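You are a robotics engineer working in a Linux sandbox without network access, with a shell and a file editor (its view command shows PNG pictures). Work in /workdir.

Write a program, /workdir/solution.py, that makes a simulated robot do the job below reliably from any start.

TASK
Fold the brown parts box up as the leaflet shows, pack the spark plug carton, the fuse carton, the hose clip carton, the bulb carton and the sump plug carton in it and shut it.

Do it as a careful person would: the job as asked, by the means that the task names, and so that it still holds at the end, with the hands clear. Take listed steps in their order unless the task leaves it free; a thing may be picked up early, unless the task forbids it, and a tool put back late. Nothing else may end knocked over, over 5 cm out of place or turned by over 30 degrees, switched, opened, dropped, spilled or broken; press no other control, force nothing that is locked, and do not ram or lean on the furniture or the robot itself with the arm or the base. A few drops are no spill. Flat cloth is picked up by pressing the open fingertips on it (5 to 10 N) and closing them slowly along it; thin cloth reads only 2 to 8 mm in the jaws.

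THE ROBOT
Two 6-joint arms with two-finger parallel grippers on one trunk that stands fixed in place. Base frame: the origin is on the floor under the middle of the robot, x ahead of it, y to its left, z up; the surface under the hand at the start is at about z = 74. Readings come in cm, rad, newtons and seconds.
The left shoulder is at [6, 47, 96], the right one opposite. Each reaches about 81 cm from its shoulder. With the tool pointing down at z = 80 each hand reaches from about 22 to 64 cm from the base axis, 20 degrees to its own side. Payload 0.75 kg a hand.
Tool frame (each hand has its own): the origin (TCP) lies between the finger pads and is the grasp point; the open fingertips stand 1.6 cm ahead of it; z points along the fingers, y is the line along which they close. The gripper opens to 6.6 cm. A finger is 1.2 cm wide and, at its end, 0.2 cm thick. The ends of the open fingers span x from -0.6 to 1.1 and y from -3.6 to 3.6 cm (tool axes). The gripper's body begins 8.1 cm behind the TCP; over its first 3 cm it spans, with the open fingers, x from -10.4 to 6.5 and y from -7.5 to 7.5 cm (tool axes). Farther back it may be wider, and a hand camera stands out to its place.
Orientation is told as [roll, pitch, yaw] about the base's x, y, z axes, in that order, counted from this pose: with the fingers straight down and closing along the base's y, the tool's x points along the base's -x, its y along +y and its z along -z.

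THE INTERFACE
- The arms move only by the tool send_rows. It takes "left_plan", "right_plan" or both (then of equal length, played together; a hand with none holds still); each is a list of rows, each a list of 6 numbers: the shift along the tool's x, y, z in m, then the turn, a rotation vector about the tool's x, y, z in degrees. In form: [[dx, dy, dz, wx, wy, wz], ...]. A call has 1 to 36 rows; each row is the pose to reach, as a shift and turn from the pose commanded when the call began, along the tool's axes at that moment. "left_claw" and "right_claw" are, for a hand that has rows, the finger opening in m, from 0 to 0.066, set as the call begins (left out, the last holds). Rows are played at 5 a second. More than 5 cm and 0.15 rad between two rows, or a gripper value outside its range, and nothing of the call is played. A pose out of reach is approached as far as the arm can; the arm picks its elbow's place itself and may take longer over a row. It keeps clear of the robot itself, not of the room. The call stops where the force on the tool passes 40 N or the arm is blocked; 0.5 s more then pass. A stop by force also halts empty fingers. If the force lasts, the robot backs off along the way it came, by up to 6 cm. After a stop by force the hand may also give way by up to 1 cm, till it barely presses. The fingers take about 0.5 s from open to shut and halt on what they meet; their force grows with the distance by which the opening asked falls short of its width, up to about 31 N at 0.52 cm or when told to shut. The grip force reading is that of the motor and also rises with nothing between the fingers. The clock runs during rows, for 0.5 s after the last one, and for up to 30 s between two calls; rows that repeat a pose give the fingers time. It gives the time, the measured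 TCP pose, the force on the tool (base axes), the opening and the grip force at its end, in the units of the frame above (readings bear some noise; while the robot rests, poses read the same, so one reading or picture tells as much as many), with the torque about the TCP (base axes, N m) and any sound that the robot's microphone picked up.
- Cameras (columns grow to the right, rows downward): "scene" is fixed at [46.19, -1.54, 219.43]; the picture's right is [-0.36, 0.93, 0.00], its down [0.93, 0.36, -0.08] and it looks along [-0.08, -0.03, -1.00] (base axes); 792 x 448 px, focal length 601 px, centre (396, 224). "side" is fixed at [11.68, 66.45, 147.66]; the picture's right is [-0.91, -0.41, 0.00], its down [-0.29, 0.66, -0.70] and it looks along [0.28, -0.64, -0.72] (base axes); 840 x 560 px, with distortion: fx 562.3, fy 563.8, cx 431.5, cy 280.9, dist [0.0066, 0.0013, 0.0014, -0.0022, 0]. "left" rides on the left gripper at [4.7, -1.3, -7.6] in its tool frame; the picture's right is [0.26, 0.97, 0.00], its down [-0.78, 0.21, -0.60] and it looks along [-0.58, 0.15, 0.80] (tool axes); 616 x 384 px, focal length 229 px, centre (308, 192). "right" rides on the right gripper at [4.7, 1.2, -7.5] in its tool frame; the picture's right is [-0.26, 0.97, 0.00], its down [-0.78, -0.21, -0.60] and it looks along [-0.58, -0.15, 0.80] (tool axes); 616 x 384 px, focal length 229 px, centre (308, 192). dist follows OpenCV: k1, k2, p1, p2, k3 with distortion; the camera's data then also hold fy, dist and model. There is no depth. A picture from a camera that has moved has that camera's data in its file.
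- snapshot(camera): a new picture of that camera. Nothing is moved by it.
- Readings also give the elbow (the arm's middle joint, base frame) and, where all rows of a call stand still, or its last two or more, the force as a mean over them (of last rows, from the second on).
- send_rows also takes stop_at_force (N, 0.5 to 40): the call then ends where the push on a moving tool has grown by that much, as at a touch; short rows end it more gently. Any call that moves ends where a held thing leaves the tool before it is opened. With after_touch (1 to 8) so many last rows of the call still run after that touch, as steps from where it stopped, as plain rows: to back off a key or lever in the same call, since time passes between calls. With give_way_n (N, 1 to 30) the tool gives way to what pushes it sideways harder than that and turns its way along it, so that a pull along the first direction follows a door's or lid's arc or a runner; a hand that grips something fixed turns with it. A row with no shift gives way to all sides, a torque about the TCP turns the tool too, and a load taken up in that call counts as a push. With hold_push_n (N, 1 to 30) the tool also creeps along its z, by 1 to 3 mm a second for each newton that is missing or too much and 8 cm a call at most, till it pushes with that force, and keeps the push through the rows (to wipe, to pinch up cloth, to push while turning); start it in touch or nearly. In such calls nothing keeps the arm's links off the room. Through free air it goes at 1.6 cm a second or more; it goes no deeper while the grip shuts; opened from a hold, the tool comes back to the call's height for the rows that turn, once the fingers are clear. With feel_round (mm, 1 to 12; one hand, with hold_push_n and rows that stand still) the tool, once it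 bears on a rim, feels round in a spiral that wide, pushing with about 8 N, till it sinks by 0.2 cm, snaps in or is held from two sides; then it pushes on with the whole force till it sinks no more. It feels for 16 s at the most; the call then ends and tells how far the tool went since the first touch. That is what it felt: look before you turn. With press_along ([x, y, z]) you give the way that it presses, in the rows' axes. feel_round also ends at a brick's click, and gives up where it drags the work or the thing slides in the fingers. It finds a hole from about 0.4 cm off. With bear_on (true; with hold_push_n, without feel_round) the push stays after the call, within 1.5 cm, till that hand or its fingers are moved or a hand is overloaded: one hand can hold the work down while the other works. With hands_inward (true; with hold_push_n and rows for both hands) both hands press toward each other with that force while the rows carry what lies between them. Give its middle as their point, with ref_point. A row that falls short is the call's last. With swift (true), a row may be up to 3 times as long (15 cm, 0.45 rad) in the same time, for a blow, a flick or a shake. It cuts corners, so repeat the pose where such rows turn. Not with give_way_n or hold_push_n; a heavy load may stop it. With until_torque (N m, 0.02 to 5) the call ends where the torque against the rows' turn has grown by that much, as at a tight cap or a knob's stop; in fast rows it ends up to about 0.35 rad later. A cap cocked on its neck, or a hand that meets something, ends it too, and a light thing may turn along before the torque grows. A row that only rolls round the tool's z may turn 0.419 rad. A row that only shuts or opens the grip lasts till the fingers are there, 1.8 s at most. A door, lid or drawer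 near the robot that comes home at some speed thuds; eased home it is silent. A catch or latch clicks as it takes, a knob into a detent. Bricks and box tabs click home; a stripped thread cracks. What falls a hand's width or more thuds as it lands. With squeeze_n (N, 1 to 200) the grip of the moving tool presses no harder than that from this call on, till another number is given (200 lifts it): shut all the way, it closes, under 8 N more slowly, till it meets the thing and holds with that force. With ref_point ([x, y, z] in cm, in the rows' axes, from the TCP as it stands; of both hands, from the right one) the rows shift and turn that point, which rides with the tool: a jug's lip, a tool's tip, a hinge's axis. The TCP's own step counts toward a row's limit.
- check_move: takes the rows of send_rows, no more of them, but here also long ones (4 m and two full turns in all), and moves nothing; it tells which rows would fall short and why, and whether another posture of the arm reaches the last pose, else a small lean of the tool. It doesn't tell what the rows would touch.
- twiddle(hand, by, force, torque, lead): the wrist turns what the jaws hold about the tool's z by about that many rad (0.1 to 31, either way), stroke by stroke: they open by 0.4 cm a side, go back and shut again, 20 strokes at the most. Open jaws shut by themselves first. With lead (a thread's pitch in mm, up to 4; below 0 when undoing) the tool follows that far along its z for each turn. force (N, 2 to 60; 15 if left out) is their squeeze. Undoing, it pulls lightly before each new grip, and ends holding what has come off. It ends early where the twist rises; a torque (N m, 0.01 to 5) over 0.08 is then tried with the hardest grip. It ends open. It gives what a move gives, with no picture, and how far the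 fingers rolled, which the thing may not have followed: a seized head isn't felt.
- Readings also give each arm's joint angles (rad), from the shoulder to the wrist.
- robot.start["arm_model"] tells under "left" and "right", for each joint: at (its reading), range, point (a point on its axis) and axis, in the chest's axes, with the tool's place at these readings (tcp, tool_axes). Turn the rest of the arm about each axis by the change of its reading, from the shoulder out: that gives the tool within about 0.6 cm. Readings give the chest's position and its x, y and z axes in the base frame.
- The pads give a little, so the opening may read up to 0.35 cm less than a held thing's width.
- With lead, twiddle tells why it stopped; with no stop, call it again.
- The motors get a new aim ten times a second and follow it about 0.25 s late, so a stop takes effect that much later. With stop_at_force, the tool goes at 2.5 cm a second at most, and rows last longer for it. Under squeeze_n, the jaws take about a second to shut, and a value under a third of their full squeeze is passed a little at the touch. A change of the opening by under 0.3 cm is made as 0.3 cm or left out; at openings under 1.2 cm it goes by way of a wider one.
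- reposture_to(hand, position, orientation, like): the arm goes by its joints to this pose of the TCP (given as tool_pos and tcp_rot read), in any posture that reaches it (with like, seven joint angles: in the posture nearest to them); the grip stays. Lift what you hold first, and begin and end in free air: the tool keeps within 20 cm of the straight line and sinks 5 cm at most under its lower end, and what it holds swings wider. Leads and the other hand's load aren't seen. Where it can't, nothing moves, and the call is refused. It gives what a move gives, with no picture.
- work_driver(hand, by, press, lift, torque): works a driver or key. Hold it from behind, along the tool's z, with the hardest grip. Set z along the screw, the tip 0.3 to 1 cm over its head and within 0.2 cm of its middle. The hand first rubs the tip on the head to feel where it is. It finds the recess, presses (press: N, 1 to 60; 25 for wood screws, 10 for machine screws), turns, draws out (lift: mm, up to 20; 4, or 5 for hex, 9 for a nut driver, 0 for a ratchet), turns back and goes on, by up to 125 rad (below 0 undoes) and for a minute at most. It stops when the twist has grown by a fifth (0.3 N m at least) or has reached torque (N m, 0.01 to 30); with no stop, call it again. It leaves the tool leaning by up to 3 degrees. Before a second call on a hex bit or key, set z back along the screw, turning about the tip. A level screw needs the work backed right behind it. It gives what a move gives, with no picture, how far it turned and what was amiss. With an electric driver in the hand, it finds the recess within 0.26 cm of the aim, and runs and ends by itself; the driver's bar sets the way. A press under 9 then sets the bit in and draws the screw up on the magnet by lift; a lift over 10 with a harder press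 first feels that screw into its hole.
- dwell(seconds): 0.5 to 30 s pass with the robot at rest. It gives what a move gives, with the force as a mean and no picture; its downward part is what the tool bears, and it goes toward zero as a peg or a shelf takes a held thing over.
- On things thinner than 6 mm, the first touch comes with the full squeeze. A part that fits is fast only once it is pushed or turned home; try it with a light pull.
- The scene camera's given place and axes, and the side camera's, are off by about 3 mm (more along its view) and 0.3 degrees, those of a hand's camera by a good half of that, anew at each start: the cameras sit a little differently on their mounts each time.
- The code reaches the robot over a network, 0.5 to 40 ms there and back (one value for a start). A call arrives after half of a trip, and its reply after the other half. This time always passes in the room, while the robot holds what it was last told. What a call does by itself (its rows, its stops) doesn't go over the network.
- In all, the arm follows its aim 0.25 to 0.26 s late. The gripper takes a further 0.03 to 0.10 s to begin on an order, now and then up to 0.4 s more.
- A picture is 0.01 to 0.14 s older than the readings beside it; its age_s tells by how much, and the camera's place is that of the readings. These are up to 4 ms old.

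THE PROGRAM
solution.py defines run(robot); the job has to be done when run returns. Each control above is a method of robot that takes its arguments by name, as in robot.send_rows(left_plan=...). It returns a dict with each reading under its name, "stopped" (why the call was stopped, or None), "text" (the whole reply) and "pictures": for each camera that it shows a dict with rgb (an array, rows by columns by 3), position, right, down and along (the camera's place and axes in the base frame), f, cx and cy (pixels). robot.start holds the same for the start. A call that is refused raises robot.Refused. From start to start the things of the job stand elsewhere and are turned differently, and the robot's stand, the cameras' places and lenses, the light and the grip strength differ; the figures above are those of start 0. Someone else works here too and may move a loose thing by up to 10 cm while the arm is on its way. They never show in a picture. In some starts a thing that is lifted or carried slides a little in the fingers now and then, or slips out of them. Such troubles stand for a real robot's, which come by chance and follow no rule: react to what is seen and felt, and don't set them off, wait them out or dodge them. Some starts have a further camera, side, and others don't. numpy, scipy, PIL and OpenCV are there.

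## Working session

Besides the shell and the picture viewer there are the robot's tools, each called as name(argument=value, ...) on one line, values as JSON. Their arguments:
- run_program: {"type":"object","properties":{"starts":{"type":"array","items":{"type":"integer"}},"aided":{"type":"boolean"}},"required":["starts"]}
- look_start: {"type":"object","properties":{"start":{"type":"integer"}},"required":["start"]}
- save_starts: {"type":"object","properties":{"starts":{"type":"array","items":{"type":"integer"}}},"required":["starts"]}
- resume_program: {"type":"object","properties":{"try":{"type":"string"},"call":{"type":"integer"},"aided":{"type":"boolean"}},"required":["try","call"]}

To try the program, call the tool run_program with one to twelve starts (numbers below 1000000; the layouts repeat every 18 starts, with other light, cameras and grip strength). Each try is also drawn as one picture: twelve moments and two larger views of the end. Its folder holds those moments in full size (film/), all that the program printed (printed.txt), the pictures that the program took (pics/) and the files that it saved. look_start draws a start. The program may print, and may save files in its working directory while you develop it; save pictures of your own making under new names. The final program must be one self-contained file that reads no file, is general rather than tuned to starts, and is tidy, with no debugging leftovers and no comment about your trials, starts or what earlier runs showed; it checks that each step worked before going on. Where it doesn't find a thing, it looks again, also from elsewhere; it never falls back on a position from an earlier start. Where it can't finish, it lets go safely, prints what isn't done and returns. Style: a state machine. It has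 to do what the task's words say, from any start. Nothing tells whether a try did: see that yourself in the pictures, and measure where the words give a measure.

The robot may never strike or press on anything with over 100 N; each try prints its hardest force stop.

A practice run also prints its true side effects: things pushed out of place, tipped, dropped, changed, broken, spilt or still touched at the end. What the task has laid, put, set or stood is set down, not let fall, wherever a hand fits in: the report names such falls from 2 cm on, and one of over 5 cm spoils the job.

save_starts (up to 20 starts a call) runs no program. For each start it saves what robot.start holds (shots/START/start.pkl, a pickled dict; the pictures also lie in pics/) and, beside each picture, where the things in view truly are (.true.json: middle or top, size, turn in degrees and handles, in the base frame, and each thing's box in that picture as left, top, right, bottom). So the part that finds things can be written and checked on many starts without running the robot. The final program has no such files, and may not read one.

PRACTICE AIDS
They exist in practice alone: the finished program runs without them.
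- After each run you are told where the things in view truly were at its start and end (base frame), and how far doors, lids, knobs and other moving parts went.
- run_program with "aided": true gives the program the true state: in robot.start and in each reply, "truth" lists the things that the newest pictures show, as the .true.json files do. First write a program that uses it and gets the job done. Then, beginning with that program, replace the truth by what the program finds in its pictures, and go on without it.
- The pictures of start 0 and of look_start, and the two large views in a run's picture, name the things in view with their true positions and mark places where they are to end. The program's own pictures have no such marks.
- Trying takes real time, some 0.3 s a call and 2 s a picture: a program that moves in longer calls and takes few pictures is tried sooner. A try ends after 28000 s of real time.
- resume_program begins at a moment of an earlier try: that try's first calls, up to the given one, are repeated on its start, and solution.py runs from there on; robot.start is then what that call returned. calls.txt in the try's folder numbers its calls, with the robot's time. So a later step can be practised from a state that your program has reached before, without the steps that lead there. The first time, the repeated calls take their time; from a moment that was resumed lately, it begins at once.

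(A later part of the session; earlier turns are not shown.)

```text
truly, at the start (base frame, cm): brown parts box middle [35.8, 2.8, 74.1], turned 173.0 degrees; spark plug carton middle [38.2, 27.9, 75.1], turned 137.0 degrees; brown parts box inside top [35.8, 2.7, 74.3], turned 173.0 degrees; fuse carton middle [26.9, 43.8, 75.0], turned -16.0 degrees; hose clip carton middle [61.6, 23.2, 75.2], turned -3.0 degrees; bulb carton middle [24.4, -45.3, 75.1], turned -106.0 degrees; sump plug carton middle [42.6, -40.3, 75.1], turned -117.0 degrees; brown parts box front wall middle [37.1, 12.8, 74.1], turned to -0.0 degrees (shut 90.0, open 0.0); brown parts box wall top middle [37.5, 15.8, 74.1], turned to -0.0 degrees (shut 90.0, open 0.0); brown parts box inner wall middle [37.9, 18.7, 74.1], turned to -0.0 degrees (shut 90.0, open 0.0); brown parts box right front ear middle [24.4, 14.4, 74.1], turned to -0.0 degrees (shut 90.0, open 0.0); brown parts box right side middle [23.1, 4.5, 74.1], turned to 0.0 degrees (shut 90.0, open 0.0); brown parts box left front ear middle [49.8, 11.1, 74.1], turned to -0.0 degrees (shut 90.0, open 0.0); brown parts box lid middle [33.3, -16.6, 74.1], turned to 0.0 degrees (shut 90.0, open 0.0); brown parts box back wall middle [34.5, -7.2, 74.1], turned to -0.0 degrees (shut 90.0, open 0.0); brown parts box right lid wing middle [21.6, -15.4, 74.1], turned to 0.0 degrees (shut 90.0, open 0.0)
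truly, at the end (base frame, cm): brown parts box middle [35.2, 1.1, 74.1], turned 178.0 degrees; spark plug carton middle [45.9, 33.5, 75.1], turned 90.0 degrees; brown parts box inside top [35.2, 1.0, 74.3], turned 178.0 degrees; fuse carton middle [26.9, 43.8, 75.0], turned -16.0 degrees; hose clip carton middle [57.8, 31.6, 75.2], turned -4.0 degrees; bulb carton middle [24.4, -45.3, 75.1], turned -106.0 degrees; sump plug carton middle [42.6, -40.3, 75.1], turned -117.0 degrees; amber lens middle [37.8, 76.2, 75.9], turned -90.0 degrees; clear lens middle [37.8, 85.9, 75.9], turned -90.0 degrees; chrome bezel middle [48.8, 84.6, 76.0], turned -90.0 degrees; red lens middle [37.8, 95.6, 75.9], turned -90.0 degrees; bezel rest middle [48.8, 84.6, 74.8], turned -90.0 degrees
truly, parts that move: brown parts box front wall turns from 90 (shut) to 0 (open) degrees: -0 at the start, -0 to 90.6 on the way, 89.5 at the end; brown parts box wall top turns from 90 (shut) to 0 (open) degrees: -0 at the start, -0.5 to 93.9 on the way, 91.6 at the end; brown parts box inner wall turns from 90 (shut) to 0 (open) degrees: -0 at the start, -0.2 to 139.6 on the way, 87.7 at the end; brown parts box right front ear turns from 90 (shut) to 0 (open) degrees: -0 at the start, -58.2 to 150.6 on the way, 90.2 at the end; brown parts box right side turns from 90 (shut) to 0 (open) degrees: 0 at the start, 0 to 155.3 on the way, 90.7 at the end; brown parts box left front ear turns from 90 (shut) to 0 (open) degrees: -0 at the start, -45.8 to 150.2 on the way, 89.6 at the end; brown parts box lid turns from 90 (shut) to 0 (open) degrees: 0 at the start, -1.4 to 5.1 on the way, -0.5 at the end; brown parts box back wall turns from 90 (shut) to 0 (open) degrees: -0 at the start, -1.4 to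 90.6 on the way, 38.9 at the end
Could not fold the lid's wings in and crease its flap: the near wing springs back to 61 degrees
Could not fold the lid's wings in and crease its flap: the near wing springs back to 62 degrees
Could not fold the lid's wings in and crease its flap: the near wing springs back to 61 degrees
Could not fold the lid's wings in and crease its flap: the near wing springs back to 62 degrees
Not done: fold the lid's wings in and crease its flap; pack the cartons; shut the lid

start 121: the program ran to its end; ended at 1100 s after 668 calls; force stops 0; side effects: none; picture: runs/096_start121/film.png
truly, at the start (base frame, cm): brown parts box middle [41.0, -6.7, 74.1], turned 158.0 degrees; spark plug carton middle [63.8, 8.3, 75.1], turned -98.0 degrees; brown parts box inside top [41.0, -6.9, 74.3], turned 158.0 degrees; fuse carton middle [45.0, 23.2, 75.0], turned 165.0 degrees; hose clip carton middle [21.8, 28.9, 75.2], turned -90.0 degrees; bulb carton middle [42.5, -44.6, 75.1], turned 72.0 degrees; sump plug carton middle [25.9, -45.2, 75.1], turned -138.0 degrees; brown parts box lid middle [33.7, -24.9, 74.1], turned to -0.0 degrees (shut 90.0, open 0.0); brown parts box back wall middle [37.3, -16.1, 74.1], turned to -0.0 degrees (shut 90.0, open 0.0); brown parts box left lid wing middle [44.5, -29.6, 74.1], turned to 0.0 degrees (shut 90.0, open 0.0); brown parts box lid flap middle [30.4, -33.4, 74.1], turned to 0.0 degrees (shut 90.0, open 0.0); brown parts box left back ear middle [49.2, -20.8, 74.1], turned to 0.0 degrees (shut 90.0, open 0.0); brown parts box right lid wing middle [22.8, -20.9, 74.1], turned to 0.0 degrees (shut 90.0, open 0.0); brown parts box right front ear middle [32.9, 7.3, 74.1],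 turned to -0.0 degrees (shut 90.0, open 0.0); brown parts box right back ear middle [25.4, -11.3, 74.1], turned to 0.0 degrees (shut 90.0, open 0.0); brown parts box right side middle [29.1, -2.0, 74.1], turned to 0.0 degrees (shut 90.0, open 0.0)
truly, at the end (base frame, cm): brown parts box middle [36.2, 2.0, 74.1], turned -179.0 degrees; spark plug carton middle [40.6, 4.7, 75.4], turned -1.0 degrees; brown parts box inside top [36.2, 1.8, 74.3], turned -179.0 degrees; fuse carton middle [31.6, 4.4, 75.3], turned 180.0 degrees; hose clip carton middle [36.5, -0.9, 75.5], turned -89.0 degrees; bulb carton middle [40.9, -1.0, 75.4], turned 92.0 degrees; sump plug carton middle [31.4, -0.9, 75.4], turned 91.0 degrees; amber lens middle [37.8, 66.2, 75.9], turned -90.0 degrees; clear lens middle [37.8, 75.9, 75.9], turned -90.0 degrees; red lens middle [37.8, 85.6, 75.9], turned -90.0 degrees; chrome bezel middle [48.8, 74.6, 76.0], turned -90.0 degrees; bezel rest middle [48.8, 74.6, 74.8], turned -90.0 degrees
truly, parts that move: brown parts box lid turns from 90 (shut) to 0 (open) degrees: -0 at the start, -1.4 to 94.9 on the way, 94.9 at the end; brown parts box back wall turns from 90 (shut) to 0 (open) degrees: -0 at the start, -2.3 to 90.7 on the way, 88 at the end; brown parts box left lid wing turns from 90 (shut) to 0 (open) degrees: 0 at the start, 0 to 155.8 on the way, 92.4 at the end; brown parts box lid flap turns from 90 (shut) to 0 (open) degrees: 0 at the start, -20.2 to 120.8 on the way, 84.9 at the end; brown parts box left back ear turns from 90 (shut) to 0 (open) degrees: 0 at the start, -41 to 164.9 on the way, 97 at the end; brown parts box right lid wing turns from 90 (shut) to 0 (open) degrees: 0 at the start, 0 to 152.6 on the way, 91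 at the end; brown parts box right front ear turns from 90 (shut) to 0 (open) degrees: -0 at the start, -48 to 151.1 on the way, 89.6 at the end; brown parts box right back ear turns from 90 (shut) to 0 (open) degrees: 0 at the start, -48.1 to 161.1 on the way, 95 at the end
The box is folded, packed and shut.
```

```bash
cd /workdir; ls runs | tail -30; cat runs/096_start107/printed.txt; echo ------; cat runs/096_start112/printed.txt; wc -l src/*.py
```

```text
093_start91
093_start92
093_start93
093_start94
093_start95
093_start96
093_start97
093_start98
094_start220
094_start256
094_start274
094_start94
095_start211
095_start220
095_start229
095_start247
095_start256
095_start274
096_start100
096_start101
096_start102
096_start104
096_start105
096_start106
096_start107
096_start108
096_start109
096_start112
096_start121
096_start99
Could not fold the sides up: stopped in row 6 (left hand): the held thing left the tool; the commanded pose is now the measured one
Could not fold the sides up: the fingers missed the near front ear
Could not fold the sides up: the fingers missed the near front ear
Could not fold the sides up: the fingers missed the near front ear
Could not fold the sides up: the fingers missed the near front ear
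Not done: fold the sides up; turn the front ears in; roll the front wall over the ears; turn the back ears in; raise the back wall; fold the lid's wings in and crease its flap; pack the cartons; shut the lid
------
Could not fold the lid's wings in and crease its flap: the near wing springs back to 61 degrees
Could not fold the lid's wings in and crease its flap: the near wing springs back to 62 degrees
Could not fold the lid's wings in and crease its flap: the near wing springs back to 61 degrees
Could not fold the lid's wings in and crease its flap: the near wing springs back to 62 degrees
Not done: fold the lid's wings in and crease its flap; pack the cartons; shut the lid
    88 src/a_geometry.py
   484 src/b_vision.py
   291 src/c_motion.py
   286 src/d_workplace.py
   246 src/e_cartons.py
   455 src/f_folding.py
   196 src/g_job.py
  2046 total
```

```bash
cd /workdir; cat src/f_folding.py
```

```text
# ---------------------------------------------------------------- folding

# A flat panel as a fingertip meets it: a point on its hinge, the way out to its edge and how far that is,
# the way along the edge to which the tool may lean, the tool's x, the opening, the tool's outward lean,
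# and the push that makes the edge stick.
Edge = namedtuple('Edge', 'root out length flank x gap tilt push')
FRONT_CHAIN, BACK_CHAIN = ('front', 'top', 'inner'), ('back', 'lid', 'flap')
FINGER_UNDER = 0.55  # height at which a fingertip slides under a lifted edge


def bearing(degrees):
    """Direction across the box, from the lid's way up and over toward the front."""
    return vec(0, cos(degrees), sin(degrees))


class Folding(CartonHandling):
    """The folds. Card springs back, so each one is bent well past square and held for a while."""

    SET_TIME = 9

    def edge_tip(self, edge, radius, height, aside=0, yaw=0):
        """The pose with the outer fingertip at a distance from the hinge and at a height."""
        fingers = -unit(Z + edge.out * sin(edge.tilt) / cos(edge.tilt) + edge.flank * sin(aside) / cos(aside))
        x = edge.x * cos(yaw) + edge.out * sin(yaw) * (edge.x @ edge.flank)
        return self.tool(edge.root + edge.out * radius + Z * height, fingers, x, edge.out, edge.gap)

    def pry(self, arm, edge, lift, push, curl=0.0):
        """Start a flat panel: one corner of a fingertip lifts its cut edge a little by friction,
        then the other corner is twisted in under it and carries it up.

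        Gives the edge with its root at the height at which the fingertip met the table.
        """
        holder, length, out = self.other(arm), edge.length, edge.out
        level, dipped, under = (0, 10), (14, 10), (14, -12)

        def tip(radius, height, twist=level):
            aside, yaw = twist
            return self.edge_tip(edge, radius + FINGER_HALF_WIDTH * abs(sin(yaw)),
                                 height - FINGER_HALF_WIDTH * sin(aside), aside=aside, yaw=yaw)

        def on_arc(angle, twist, loose=0.0):
            radius = length * cos(curl * angle / 2)
            return tip(radius * cos(angle) + loose, radius * sin(angle), twist)

        def press(poses, angle, force, upward, **how):
            force = -(out * cos(angle) + Z * sin(angle)) * force + (Z * cos(angle) - out * sin(angle)) * upward
            self.play(self.plan(arm, poses, force, **how),
                      self.plan(holder, [holder.goal], -force * [0.6, 0.6, 0] - 27 * Z))

        self.reach(arm, tip(length + 0.9, 1.2), 7, edge.gap)
        height = -0.2
        self.go(arm, [tip(length + 0.7, height)], -2 * Z, step=0.5, rest=2)
        ground = height + arm.pose.p[2] - arm.goal.p[2]
        for short, force in ((0.35, 1.5), (0.1, 3), (0, push), (0, push)):
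            height += np.clip((arm.force[2] - 7) / 60, -0.12, 0.3)  # on the table, but free to slide
            press([tip(length + short, height)], 0, force, -2, rest=2)
        edge = edge._replace(root=edge.root + Z * ground)
        first = math.degrees(0.8 / length)
        press([on_arc(first, level)], first, push, 1, step=0.16)
        press([on_arc(first, dipped), on_arc(first, under)], first, push, 1, turn=0.05)
        press([on_arc(lift * share, under) for share in (0.35, 0.5)], 0.35 * lift, 0.55 * push, 1, step=0.3)
        press([on_arc(lift * share, under) for share in (0.75, 1)], 0.6 * lift, 0.5 * push, 1, step=0.4, rest=3)
        press([on_arc(lift, under, 0.3)], 0, 0, 0, rest=1)
        self.go(arm, [self.edge_tip(edge, length + 1.2, length * sin(lift))], step=1)
        return edge

    def start_panel(self, arm, edge, hinges, lift, gap_needed, curl=0.0):
        """Pry until the panel's edge stays clear of the table by a gap, harder each time."""
        def gap():
            R, t = (each[list(PANELS).index(hinges[-1])] for each in self.box.frames())
            return (R @ (edge.root + edge.out * edge.length) + t)[2] - TABLE

        if gap() > gap_needed + 1.2:  # a smaller gap cannot be told from afar
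            return edge
        for extra in (0, 1, 2.5):
            felt = self.pry(arm, edge, lift, edge.push + extra, curl)
            self.look({hinge: (0, 45) for hinge in hinges}, arm)
            if gap() > gap_needed:
                return felt
        raise Trouble(f'the {hinges[-1]} does not come up')

    # ---- sides and ears

    def ear_grip(self, side, angle, back=0.0):
        """The grip on a front ear's root that stays the same while its side is raised to an angle."""
        fingers = lean(38, -Y)
        bend = math.degrees(math.atan(cos(angle) * cos(38) / sin(38)))
        up, inward = vec(side * cos(angle), 0, sin(angle)), vec(-side * sin(angle), 0, cos(angle))
        along, face = -Y * cos(bend) + inward * sin(bend), inward * cos(bend) + Y * sin(bend)
        point = vec(side * 10.17, -7.09, CARD / 2) + 3.7 * up + 1.6 * along - fingers * back
        return self.tool(point, fingers, np.cross(fingers, face), depth=1.2)

    def raise_side(self, side):
        """Lift the front ear, take hold of it and carry the side up by it."""
        arm, ear = self.front, sided('front ear', side)
        edge = Edge(vec(side * 12.6, -7.09, 0), -Y, 5.99, -side * X, X, 4.6, 12, 7.5)
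        ground = self.start_panel(arm, edge, [ear], 46, 0.9).root[2]

        def under(y, height):
            return self.tool((side * 13.87, y, ground + height), lean(38, -Y), X, -Y, 4.6)

        self.go(arm, [under(-15, 3), under(-14.2, FINGER_UNDER)], claw=4.6, step=1.5, rest=1, learn=True)
        self.go(arm, [under(-12, FINGER_UNDER - 0.1), under(-10.9, FINGER_UNDER)], step=0.5)
        self.go(arm, [self.ear_grip(side, 0, 1.3)], claw=1.6, step=0.4, rest=1)
        self.go(arm, [self.ear_grip(side, 0)], step=0.4, rest=1)
        self.pinch(arm, ear)
        for start, end, force in ((0, 15, 3), (15, 35, 4.5), (35, 60, 4.5), (60, 85, 3), (85, 108, 1)):
            way = unit(self.box.axes.T @ (self.ear_grip(side, end + 1).p - self.ear_grip(side, end - 1).p))
            grips = [self.ear_grip(side, angle) for angle in np.linspace(start, end, 5)[1:]]
            self.go(arm, grips, force * way, step=0.5)
        self.dwell(4)
        self.relax(arm)
        self.go(arm, [self.ear_grip(side, 90)], claw=OPEN, rest=1)
        self.box.angle.update({ear: -27, sided('back ear', side): -27})  # both have trailed on the table

    def crease_side(self, side, top):
        """With the open fingers astride a raised side, press it over to an angle with the outer one."""
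        arm, x = self.front, self.box.axes.T @ self.ear_grip(side, 90).R[:, 0]

        def outside(angle):
            point = (side * (10.17 + 3.9 * cos(angle) + 0.15 * sin(angle)), -2.5,
                     0.3 + 3.9 * sin(angle) - 0.15 * cos(angle))
            return self.tool(point, lean(38, -Y), x, side * X)

        self.go(arm, [self.tool((side * 13.8, -2.5, 3.4), lean(38, -Y), x, side * X)], claw=OPEN)
        for start, end, force in ((75, 90, 2), (90, 125, 3), (125, top, 10)):
            self.go(arm, [outside(angle) for angle in np.linspace(start, end, 4)[1:]],
                    force * vec(-side * sin(end), 0, cos(end)), step=0.5, rest=1)
        self.dwell(self.SET_TIME)
        self.go(arm, [outside(top - 10)], NO_PUSH)
        self.go(arm, [outside(angle) for angle in np.arange(top - 20, 65, -10)])
        self.rise(arm, 8)
        self.look({sided('side', side): (0, 120), sided('front ear', side): (-48, 0)}, arm)

    def turn_front_ear(self, side, top):
        """Grip an upright ear from above and swing it in about its hinge."""
        arm, ear = self.front, sided('front ear', side)
        wall = self.box.angle[sided('side', side)]

        def grip(angle):
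            along = vec(-side * sin(angle), -cos(angle), 0)
            return self.tool(vec(side * (10.17 + 4 * cos(wall)), -7.09, 3.2) + 4.7 * along, -Z, -side * along)

        first = max(self.box.angle[ear], -14)
        self.reach(arm, grip(first), 6, 6.2 if first < 50 else 3, 0.2)
        self.pinch(arm, ear)
        self.go(arm, [grip(angle) for angle in (*np.arange(first + 10, top, 10), top)], step=0.8, turn=0.11, rest=1)
        self.dwell(self.SET_TIME)
        self.go(arm, [grip(angle) for angle in (*np.arange(top - 10, 90, -10), 88)], step=0.8, turn=0.11, rest=1)
        self.go(arm, [arm.goal], claw=2, rest=2)
        self.rise(arm, 7)
        self.look({ear: (0, 130)}, arm)

    def sweep_back_ear(self, side, top):
        """Push a back ear round with the closed fingers."""
        arm = self.rear

        def behind(angle, clear=0.0):
            along, inward = vec(-side * sin(angle), cos(angle), 0), vec(-side * cos(angle), -sin(angle), 0)
            point = vec(side * 10.17, 7.09, 2.1) + 4.6 * along - inward * (0.7 + clear)
            return self.tool(point, lean(35, Y - 0.4 * side * X))

        first = self.box.angle[sided('back ear', side)] - 25
        self.reach(arm, behind(first - 5, 1.3), 7, 0, 0.4)
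        self.go(arm, [behind(angle) for angle in (*np.arange(first, top, 15), top)],
                vec(-side * cos(top), -sin(top), 0), rest=1)
        self.dwell(self.SET_TIME)
        self.go(arm, [behind(angle) for angle in np.arange(top - 10, 55, -15)], NO_PUSH)
        self.rise(arm, 8)
        self.look({sided('back ear', side): (0, 130)}, arm)

    # ---- the rolled front wall

    @staticmethod
    def on_inner_wall(folds, along, off=0.0, x=5.6):
        """A point on the inner wall, given the angles of front wall, wall top and inner wall."""
        front, top, inner = 180 - np.cumsum(folds)
        return (vec(x, -7.42, CARD / 2) + 5.3 * bearing(front) + 0.68 * bearing(top)
                + along * bearing(inner) + off * bearing(inner + 90))

    def inner_grip(self, folds, back=0.0):
        return self.tool(self.on_inner_wall(folds, 2.9 + back), lean(90 - sum(folds), -Y), depth=1.2)

    def inner_grips(self, start, end, count=3):
        return [self.inner_grip(folds) for folds in np.linspace(start, end, count + 1)[1:]]

    def raise_front(self):
        """Lift the inner wall's edge, take hold of it, stand the front wall up and crease the inner wall."""
        arm = self.front
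        edge = Edge(vec(0, -7.42, 0), -Y, 11.15, X, X, 4.6, 12, 6)
        ground = self.start_panel(arm, edge, ['front', 'inner'], 36, 0.9, curl=0.6).root[2]

        def under(point):
            return self.tool(point, lean(45, -Y), X, -Y, 4.6)

        self.swing(arm, under((5.6, -20.5, 4)), claw=4.6)
        self.go(arm, [under((5.6, -19.5, ground + FINGER_UNDER))], rest=1, learn=True)
        self.go(arm, [under((5.6, -17.6, ground + FINGER_UNDER - 0.1)),
                      under(self.on_inner_wall((14, 5, 5), 3.7, 0.3))], 1.5 * Y, step=0.5)
        taken, upright, bent, over, rest = (32, 7, 6), (87, 6, 5), (55, 8, 35), (27, 10, 83), (42, 6, 47)
        self.go(arm, [self.inner_grip(taken, 1.2)], claw=1.6, step=0.5, rest=1)
        self.go(arm, [self.inner_grip(taken)], NO_PUSH, step=0.4, rest=1)
        self.pinch(arm, 'inner wall')
        self.go(arm, self.inner_grips(taken, upright, 5), 2 * Y, step=0.7)
        self.dwell(4)
        self.go(arm, self.inner_grips(upright, bent) + self.inner_grips(bent, over), -2 * Z, step=0.4)
        self.dwell(5)
        self.go(arm, self.inner_grips(over, rest), NO_PUSH)
        self.go(arm, [self.inner_grip(rest, 1), self.inner_grip(rest, 5)], claw=4)
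        self.box.angle.update(zip(FRONT_CHAIN, rest))

    def astride_front(self, folds, shift=0.0):
        """Pose and opening with one finger on the inner wall and the other low on the front wall."""
        upright = folds if folds[0] >= 86 else (86, 14, 56)
        foot = vec(5.6, -7.42, CARD / 2) + 2.7 * bearing(180 - upright[0]) + 0.15 * bearing(270 - upright[0])
        span = self.on_inner_wall(upright, 3, 0.15) - foot
        tilt, gap = np.clip(math.degrees(math.atan2(span[2], span[1])), 0, 60), np.linalg.norm(span)
        return self.tool(self.on_inner_wall(folds, 3, 0.15) + shift, lean(tilt, -Y), X, Y, gap), gap

    def roll_front(self):
        """Close the fingers astride the front wall, so that the inner wall curls down over the ears."""
        arm, rest = self.front, (42, 6, 47)
        approach = [self.astride_front(rest, shift)[0] for shift in (vec(0, -7, 6), vec(0, -6, 1), -3 * Y)]
        self.go(arm, approach, claw=self.astride_front(rest)[1], step=2, rest=1)
        self.go(arm, [self.astride_front(folds)[0] for folds in (rest, (58, 8, 49), (72, 11, 52), (86, 14, 56))],
                vec(0, 1.5, -2), step=0.7)
        for folds in ((88, 15, 70), (88, 16, 85), (88, 18, 100), (88, 22, 115), (88, 35, 120)):
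            pose, gap = self.astride_front(folds)
            self.go(arm, [pose], -3 * Z * (folds[2] < 110), claw=gap, step=0.5, turn=0.06, rest=1)
            if arm.force[2] > 22:
                raise Trouble('the inner wall jams')

    def clamp_front(self):
        """Squeeze the rolled wall shut; the fingertips follow its foot down, and the tabs ride over the floor."""
        arm = self.front

        def astride(y, z, inward=0.3):
            return self.tool((5.4, y, z), lean(22, X + inward * Y))

        self.box.angle.update(zip(FRONT_CHAIN, (52, 35, 82)))  # as it springs back if it is let go
        self.go(arm, [astride(-6.7, 2.8, 0)], -2 * Z, claw=2.6, rest=1)
        self.go(arm, [astride(-6.35, 2.3)], -3 * Z, claw=3.3, step=0.4, rest=1)
        self.go(arm, [astride(-6.5, 1.7)], claw=2.2, step=0.3, rest=1)
        for _ in range(12):
            self.go(arm, [astride(-6.9, 1.0)], -2 * Z, claw=0, step=0.3, rest=7)
            if 0.5 < arm.gap < 1.15:
                return self.go(arm, [astride(-7.05, 1.0, 0)], -6 * Z, rest=1)
            self.go(arm, [astride(-6.6, 0.5 + 0.6 * arm.gap)], NO_PUSH, claw=min(arm.gap + 0.6, OPEN), rest=2)
        raise Trouble('the front wall does not close up')

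    def latch_front(self):
        """Let the rear hand keep the tabs over their slots, while the front hand presses them home.

        Its fingertips stand askew: one corner pushes the tab, the other bears on the floor behind the slot.
        """
        front, rear = self.front, self.rear

        def at_tab(y, z):
            return self.tool((-5.9, y, z), lean(44, Y + 0.36 * X), vec(1, -0.36, 0.12))

        self.relax(rear)
        self.go(rear, [self.tool((0, 2.5, 1.5), lean(30, Y)), at_tab(0, 1.5), at_tab(-4.8, 1.05)],
                step=1.5, rest=1, learn=True)
        self.go(rear, [at_tab(-6.4, 0.85)], -2 * Y, step=0.3, rest=2)
        self.go(rear, [at_tab(-6.4, 0.5)], vec(0, -5, -2), step=0.3, rest=2)
        self.go(rear, [rear.goal], vec(0, -5, -11), rest=2)
        self.go(front, [front.goal], NO_PUSH, claw=2.2, rest=2)
        self.draw_back(front, 8)
        self.go(front, [self.on_wall_top(-7.5, 8), self.on_wall_top(-6, 7)], claw=0, step=2, rest=1, learn=True)
        self.press_wall_top(32)
        self.go(rear, [at_tab(-6.4, 1.65)], -4 * Y, step=0.3, rest=2)
        self.dwell(2)
        self.go(rear, [at_tab(-4.8, 1.85)], NO_PUSH, step=0.3)
        self.draw_back(rear, 6)
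        self.rise(rear, 8)
        self.dwell(3)
        self.let_go(front, 5)

    def on_wall_top(self, y, z, x=4.5):
        return self.tool((x, y, z), lean(52, -Y))

    def press_wall_top(self, force, x=4.5):
        """Bear on the front wall's top with the fingers' flank, harder step by step, until the arm feels a force."""
        arm = self.front
        if not arm.push.any():
            self.go(arm, [self.on_wall_top(-6, 5.5, x)], -5 * Z, step=0.3, rest=1)
        for _ in range(4):
            missing = force - np.linalg.norm(arm.force)
            if missing < 1.5:
                return
            self.go(arm, [self.on_wall_top(-6, 5.35, x)], (arm.push[2] - 0.75 * missing) * Z, rest=3)

    # ---- back wall, wings and flap

    @staticmethod
    def on_lid(back, lid, along=13.8):
        """A point on the lid's middle line, given the angles of back wall and lid."""
        return vec(0, 7.42, CARD / 2) + 5.27 * bearing(back) + along * bearing(back + lid)

    def flap_grip(self, folds, back=0.0, askew=False):
        """The grip on the flap, given the angles of back wall, lid and flap.

        Askew, it slants toward the robot as far as keeps the wrist bent, but within its range.
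        """
        out, slant = bearing(sum(folds)), askew * np.interp(sum(folds), (50, 90), (8, 24))
        fingers = -out * cos(slant) - X * sin(slant)
        return self.tool(self.on_lid(*folds[:2]) + 2.6 * out - back * fingers, fingers, depth=1.2)

    def flap_grips(self, start, end, askew=False):
        return [self.flap_grip(folds, askew=askew) for folds in np.linspace(start, end, 11)[1:]]

    def raise_back(self, ground):
        """Get a finger under the pried flap, take hold of it and carry the back wall up by it."""
        arm = self.rear

        def under(point):
            return self.tool(point, lean(45, Y), X, Y, 4.6)

        self.swing(arm, under((0, 33, 4)), claw=4.6)
        self.go(arm, [under((0, 31.9, ground + FINGER_UNDER))], rest=1, learn=True)
        self.go(arm, [under((0, 29.7, ground + FINGER_UNDER - 0.1)), under((0, 29, 2)), under((0, 28.6, 4))],
                -1.5 * Y, step=0.5)
        taken, upright, rest = (24, 3, 18), (90, 10, -22), (45, 8, 8)
        self.go(arm, [self.flap_grip(taken, 1)], claw=1.6, step=0.7, rest=1)
        self.go(arm, [self.flap_grip(taken)], NO_PUSH, step=0.4, rest=1)
        self.pinch(arm, 'flap')
        self.go(arm, self.flap_grips(taken, upright), Z, step=1.5, rest=1)
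        self.dwell(self.SET_TIME)
        self.go(arm, self.flap_grips(upright, rest), NO_PUSH, step=2)
        self.go(arm, [self.flap_grip(rest, 0.5), self.flap_grip(rest, 7)], claw=OPEN, step=1.5, rest=1)
        self.box.angle.update(zip(BACK_CHAIN, rest))

    def at_wing(self, side, outward, inward, slope, angle=0, slant=0):
        """The pose with the fingers coming down a slope along a wing's hinge, in the wing's plane at an angle.

        Their tips lie so far outward of the hinge, and so far off the lid toward its inner side.
        """
        back, lid = self.box.angle['back'], self.box.angle['lid']
        out = side * X * cos(angle) + bearing(slope + 90) * sin(angle)
        point = self.on_lid(back, lid, 10) + side * (9.69 + outward) * X + inward * bearing(back + lid + 90)
        return self.tool(point, -bearing(slope) * cos(slant) - out * sin(slant), side * out)

    def come_in(self, arm, pose, claw):
        """Come to a pose along the fingers, and settle just before it."""
        self.swing(arm, Pose(pose.p - 8 * pose.R[:, 2], pose.R), claw=claw)
        self.go(arm, [Pose(pose.p - 3.5 * pose.R[:, 2], pose.R)], step=2, rest=1, learn=True)
        self.settle(arm, 0.25)
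        self.go(arm, [pose], rest=1)

    def turn_wing(self, side, top):
        """Grip a wing and swing it in about its hinge."""
        arm, wing = self.rear, sided('wing', side)
        first, sunk = self.box.angle[wing], 43 - self.box.angle['back']
        slope = 55 + 0.45 * sunk * (side * sunk > 0)  # steeper to a low near wing, flatter to a high far one

        def grip(angle):  # a flat wing is taken askew, which keeps the wrist bent
            return self.at_wing(side, 3 * cos(angle), 3 * sin(angle), slope, max(angle, 36), 20)

        self.come_in(arm, grip(first), OPEN)
        self.pinch(arm, wing, 1.1)
        self.go(arm, [grip(angle) for angle in np.linspace(first, top, 12)[1:]], turn=0.11, rest=1)
        self.dwell(4)
        self.go(arm, [grip(angle) for angle in np.linspace(top, 0.6 * top, 6)[1:]], turn=0.11)
        self.go(arm, [arm.goal], claw=4, rest=1)
        self.draw_back(arm, 8, rest=1)
        self.look({'back': (15, 75), wing: (0, 120)}, arm)

    def iron_wing(self, side, top):
        """Slide the fingers in over a turned wing, one of them behind the lid, and so bend it over to an angle."""
        arm, wide, narrow = self.rear, 4.4, 4.5 * sin(top) + CARD
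        slope = self.box.angle['back'] + self.box.angle['lid'] - 2

        def astride(outward, gap, clear):
            return self.at_wing(side, outward, gap / 2 - CARD / 2 - clear, slope)

        self.come_in(arm, astride(5.2, wide, 1.1), wide)
        self.go(arm, [astride(0.4, wide, 1.1)], -side * X, step=0.7, rest=1)
        self.go(arm, [astride(-1.3, wide, 0.7)], step=0.4, rest=1)
        if np.linalg.norm(arm.pose.p - arm.goal.p) < 1.4:
            self.go(arm, [astride(-3.4, narrow, 0.1)], claw=narrow, step=0.4, rest=1)
            self.dwell(self.SET_TIME)
        self.go(arm, [astride(3.5, narrow, 0.1)], NO_PUSH)  # if they opened now, they would catch the wing's edge
        self.draw_back(arm, 8, rest=1)
        self.look({'back': (15, 75), sided('wing', side): (0, 125)}, arm)

    def crease_flap(self, top):
        """Grip the flap and bend it over to an angle; the lid is let down a little, so that the hand can follow."""
        arm, first = self.rear, [self.box.angle[hinge] for hinge in BACK_CHAIN]
        over, rest = (34, 2, top), (*first[:2], 0.6 * top)
        self.come_in(arm, self.flap_grip(first, askew=True), 5.5)
        self.pinch(arm, 'flap')
        self.go(arm, self.flap_grips(first, over, askew=True), bearing(40), turn=0.11, rest=1)
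        self.dwell(self.SET_TIME)
        self.go(arm, self.flap_grips(over, rest, askew=True), NO_PUSH, turn=0.11)
        self.go(arm, [arm.goal], claw=4, rest=1)
        self.draw_back(arm, 6)
        self.stand_by(arm)
        self.look({'flap': (0, 125), 'back': (15, 75)}, arm)

    # ---- the lid

    def behind_lid(self, back, lid=0.0, along=10.5, off=0.0):
        """The pose with the closed fingertips on the lid's outer face, at these two folds."""
        point = self.on_lid(back, lid, along) + (0.15 + off) * bearing(back + lid - 90)
        return self.tool(point, lean(np.interp(back + lid, (10, 40, 120, 180), (35, 45, 45, 25)), Y))

    def on_flap(self, lid, flap, along=3.1):
        """The pose with the closed fingertips on the flap's outer face, at these two folds."""
        point = (vec(0, 7.42, 5.42) + 13.8 * bearing(90 + lid)
                 + along * bearing(90 + lid + flap) + 0.3 * bearing(lid + flap))
        return self.tool(point, lean(58, -Y))

    def sweep_lid(self):
        """Bring the lid halfway over, while the front hand steadies the box."""
        front, rear, behind = self.front, self.rear, self.behind_lid
        self.swing(front, self.on_wall_top(-11, 11, 0), claw=0)
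        self.go(front, [self.on_wall_top(-6, 7, 0)], step=2, rest=1, learn=True)
        self.settle(front, 0.4)
        self.press_wall_top(16, 0)
        self.reach(rear, behind(17, 0, 17), 8, 0, 0.4)
        self.go(rear, [behind(back) for back in (25, 40, 55, 70, 80, 88)], -Y, step=1.5)
        self.go(rear, [behind(90, lid) for lid in (10, 20, 30, 40, 50)], -2 * Z)
        self.box.angle.update(back=90, lid=50)
        self.relax(front)
        self.draw_back(front, 6)

    def tuck_flap(self):
        """Bend the flap in past the front wall as the lid comes down; farther if it lands on the wall."""
        front, rear, behind, on_flap = self.front, self.rear, self.behind_lid, self.on_flap
        for bend in (110, 116, 122):
            self.swing(front, on_flap(50, 20, 7.5))
            self.go(front, [on_flap(50, 30)], step=2, rest=1, learn=True)
            self.settle(front, 0.3)
            self.go(front, [on_flap(50, 60), on_flap(50, 84), on_flap(50, bend - 1)], Y, step=0.6)
            self.play(self.plan(rear, [behind(90, lid) for lid in (58, 66, 74)], -2.5 * Z, step=0.5, rest=1),
                      self.plan(front, [on_flap(58, bend), on_flap(66, bend), on_flap(74, bend, 2.5)], step=0.5))
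            self.go(rear, [behind(90, 80)], step=0.4, rest=1)
            inside = rear.pose.p[2] < rear.goal.p[2] + 0.6
            self.relax(front)
            self.draw_back(front, 3.5 if inside else 6)
            if inside:
                return
            self.go(rear, [behind(90, lid) for lid in (70, 60, 50)], -Z, step=0.7, rest=1)
        raise Trouble('the flap does not go in')

    def press_lid(self):
        """Press the lid home and hold it until its crease has set."""
        arm = self.rear
        self.go(arm, [self.behind_lid(90, 90)], step=0.4, rest=1)
        self.go(arm, [arm.goal], vec(0, -1, -7), rest=3)
        self.dwell(self.SET_TIME)
        self.relax(arm)
        self.go(arm, [self.behind_lid(90, 90, off=12)], rest=2)
        self.box.angle.update(back=90, lid=90, flap=90)
```

```bash
cd /workdir; cat src/g_job.py
```

```text
# ---------------------------------------------------------------- the job

class State(Enum):
    SURVEY = 'find the blank and calibrate the arms'
    SIDES = 'fold the sides up'
    FRONT_EARS = 'turn the front ears in'
    FRONT_WALL = 'roll the front wall over the ears'
    BACK_EARS = 'turn the back ears in'
    BACK_WALL = 'raise the back wall'
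    WINGS = "fold the lid's wings in and crease its flap"
    PACK = 'pack the cartons'
    SHUT = 'shut the lid'
    DONE = 'take the hands away'


# The hinges that a step works on, with the range in which a failure may leave each.
UNSURE = {State.SIDES: {'side': (0, 111), 'front ear': (-51, 54)},
          State.FRONT_EARS: {'front ear': (-51, 120)},
          State.FRONT_WALL: {'front': (0, 93)},
          State.BACK_EARS: {'back ear': (-45, 120)},
          State.BACK_WALL: {'back': (0, 75), 'flap': (0, 60)},
          State.WINGS: {'back': (15, 75), 'wing': (0, 120), 'flap': (0, 120)},
          State.SHUT: {'back': (0, 93), 'lid': (0, 93)}}


class Job(Folding):
    """The state machine: each state does its step, checks it and names the next state."""

    TRIES = 4

    def __init__(self, robot):
        super().__init__(robot)
        self.troubled = False

    def run(self, state=State.SURVEY):
        failures = Counter()
        while state is not State.DONE:
            try:
                if self.troubled and state is not State.SURVEY:
                    self.take_stock(state)
                state, self.troubled = getattr(self, state.name.lower())(), False
            except (Trouble, self.robot.Refused) as trouble:
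                print(f'Could not {state.value}: {trouble}')
                self.troubled = True
                attempt = state, len(self.packed), self.carrying is None
                failures[attempt] += 1
                self.come_clear()
                if failures[attempt] >= self.TRIES:
                    steps = list(State)
                    print('Not done:', '; '.join(step.value for step in steps[steps.index(state):-1]))
                    return
        print('The box is folded, packed and shut.')

    def come_clear(self):
        """Ease off, let go of whatever is held, and take both hands away."""
        for arm in self.arms:
            try:
                if self.carrying and self.carrying[0] is arm:
                    self.put_back()
                self.play(arm.line([arm.goal], push=NO_PUSH, rest=2))
                if arm.gap > 0.05:
                    self.play(arm.line([arm.goal], claw=min(arm.gap + 2.5, OPEN), rest=2))
                if arm.goal.p[2] < TABLE + 20:
                    self.draw_back(arm, 6)
                    self.rise(arm, 6)
            except (Trouble, self.robot.Refused) as trouble:
                print(f'Could not free the {arm.name} hand: {trouble}')
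        for arm in self.arms:
            try:
                self.stow(arm)
            except (Trouble, self.robot.Refused) as trouble:
                print(f'Could not stow the {arm.name} hand: {trouble}')

    def take_stock(self, state):
        """Find everything anew after a failure, with the folds that the failed step may have changed."""
        self.look()
        self.find_cartons()
        self.stand_by(self.front)
        self.look({hinge: span for hinge in HINGES for name, span in UNSURE.get(state, {}).items()
                   if hinge in (name, sided(name, 1), sided(name, -1))})

    def keep_box_at(self, place):
        """Slide the box back if it has strayed; after a failure, even if by little."""
        self.bring_box_to(place, 0.9 if self.troubled else 1.6)

    def overbend(self, hinge, crease, top, low, aim, most=168):
        """Crease a hinge until it rests at no less than an angle, farther over each time if there is room."""
        for _ in range(3):
            if self.box.angle[hinge] >= low:
                return
            crease(top)
            top = min(top + max(0, aim - self.box.angle[hinge]) / 0.6, top + 15, most)
        if self.box.angle[hinge] < low - 6:
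            raise Trouble(f'the {hinge} springs back to {self.box.angle[hinge]:.0f} degrees')

    def survey(self):
        for arm in self.arms:
            self.reposture(arm, vec(20, 66 * arm.side, 104))
        self.scene_pose = None
        self.find_blank()
        self.calibrate_on_blank()
        self.find_cartons()
        return State.SIDES

    def sides(self):
        self.bring_box_to(FOLDING_PLACE)
        self.hold_down(self.rear, 2.5)
        for side in (1, -1):
            self.stand_by(self.front)
            if self.box.angle[sided('side', side)] < 50:
                self.raise_side(side)
            self.overbend(sided('side', side), partial(self.crease_side, side), 150, 84, 92)
        self.let_go(self.rear)
        return State.FRONT_EARS

    def front_ears(self):
        self.bring_box_to(FOLDING_PLACE)
        self.hold_down(self.rear, 15)
        for side in (-1, 1):
            self.overbend(sided('front ear', side), partial(self.turn_front_ear, side), 151, 79, 88)
        self.swing(self.front, self.tool((0, -19, 11), lean(12, -Y)), claw=4.6)
        self.let_go(self.rear)
        return State.FRONT_WALL

    def front_wall(self):
        self.bring_box_to(FOLDING_PLACE)
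        self.hold_down(self.rear, 2.5)
        if self.box.angle['inner'] < 40:
            self.raise_front()
        self.roll_front()
        self.clamp_front()
        self.latch_front()
        sprung = dict(self.box.angle)
        self.box.angle.update(zip(FRONT_CHAIN, (90, 90, 90)))
        if self.look({'front': (35, 95)})['front'] < 80:
            self.box.angle = sprung
            raise Trouble('the tabs do not hold')
        return State.BACK_EARS

    def back_ears(self):
        self.keep_box_at(FOLDING_PLACE)
        self.reach(self.front, self.on_wall_top(-6, 7), 4, 0, 0.4)
        self.press_wall_top(22)
        for side in (1, -1):
            self.overbend(sided('back ear', side), partial(self.sweep_back_ear, side), 156, 86, 95)
        self.stand_by(self.rear)
        self.let_go(self.front, 5)
        return State.BACK_WALL

    def back_wall(self):
        self.look()
        self.bring_box_to(PACKING_PLACE)
        if self.box.angle['back'] < 25:
            self.hold_down(self.front, 15.5, 38)
            edge = self.start_panel(self.rear, Edge(vec(0, 26.49, 0), Y, 4.51, X, X, 6.4, 7, 9), ['flap'], 48, 0.8)
            self.let_go(self.front)
            self.hold_down(self.front, 0, 22)
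            self.raise_back(edge.root[2])
            self.let_go(self.front)
        if self.look({'back': (0, 75), 'lid': (-15, 30)}, self.rear)['back'] < 25:
            raise Trouble('the back wall stays down')
        return State.WINGS

    def wings(self):
        self.keep_box_at(PACKING_PLACE)
        self.hold_down(self.front, 0.5, 28)
        for side in (-1, 1):
            wing = sided('wing', side)
            self.overbend(wing, partial(self.turn_wing, side), 112, 52, 62)
            self.overbend(wing, partial(self.iron_wing, side), 158, 86, 94)
            self.stand_by(self.rear)
        self.overbend('flap', self.crease_flap, 122, 56, 72, most=122)  # beyond that, the hands would meet
        self.let_go(self.front, 12)
        return State.PACK

    def pack(self):
        for carton in self.cartons:
            if carton not in self.packed:
                self.pack_carton(carton)
        return State.SHUT

    def shut(self):
        self.stow_all(but=self.front)
        self.sweep_lid()
        self.tuck_flap()
        self.press_lid()
        self.stand_by(self.front)
        lid = self.look({'lid': (60, 96)}, self.front)['lid']
        self.stow(*self.arms)
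        if lid < 78 or self.cartons_show():
            raise Trouble('the lid does not stay shut')
        return State.DONE


def run(robot):
    Job(robot).run()
```

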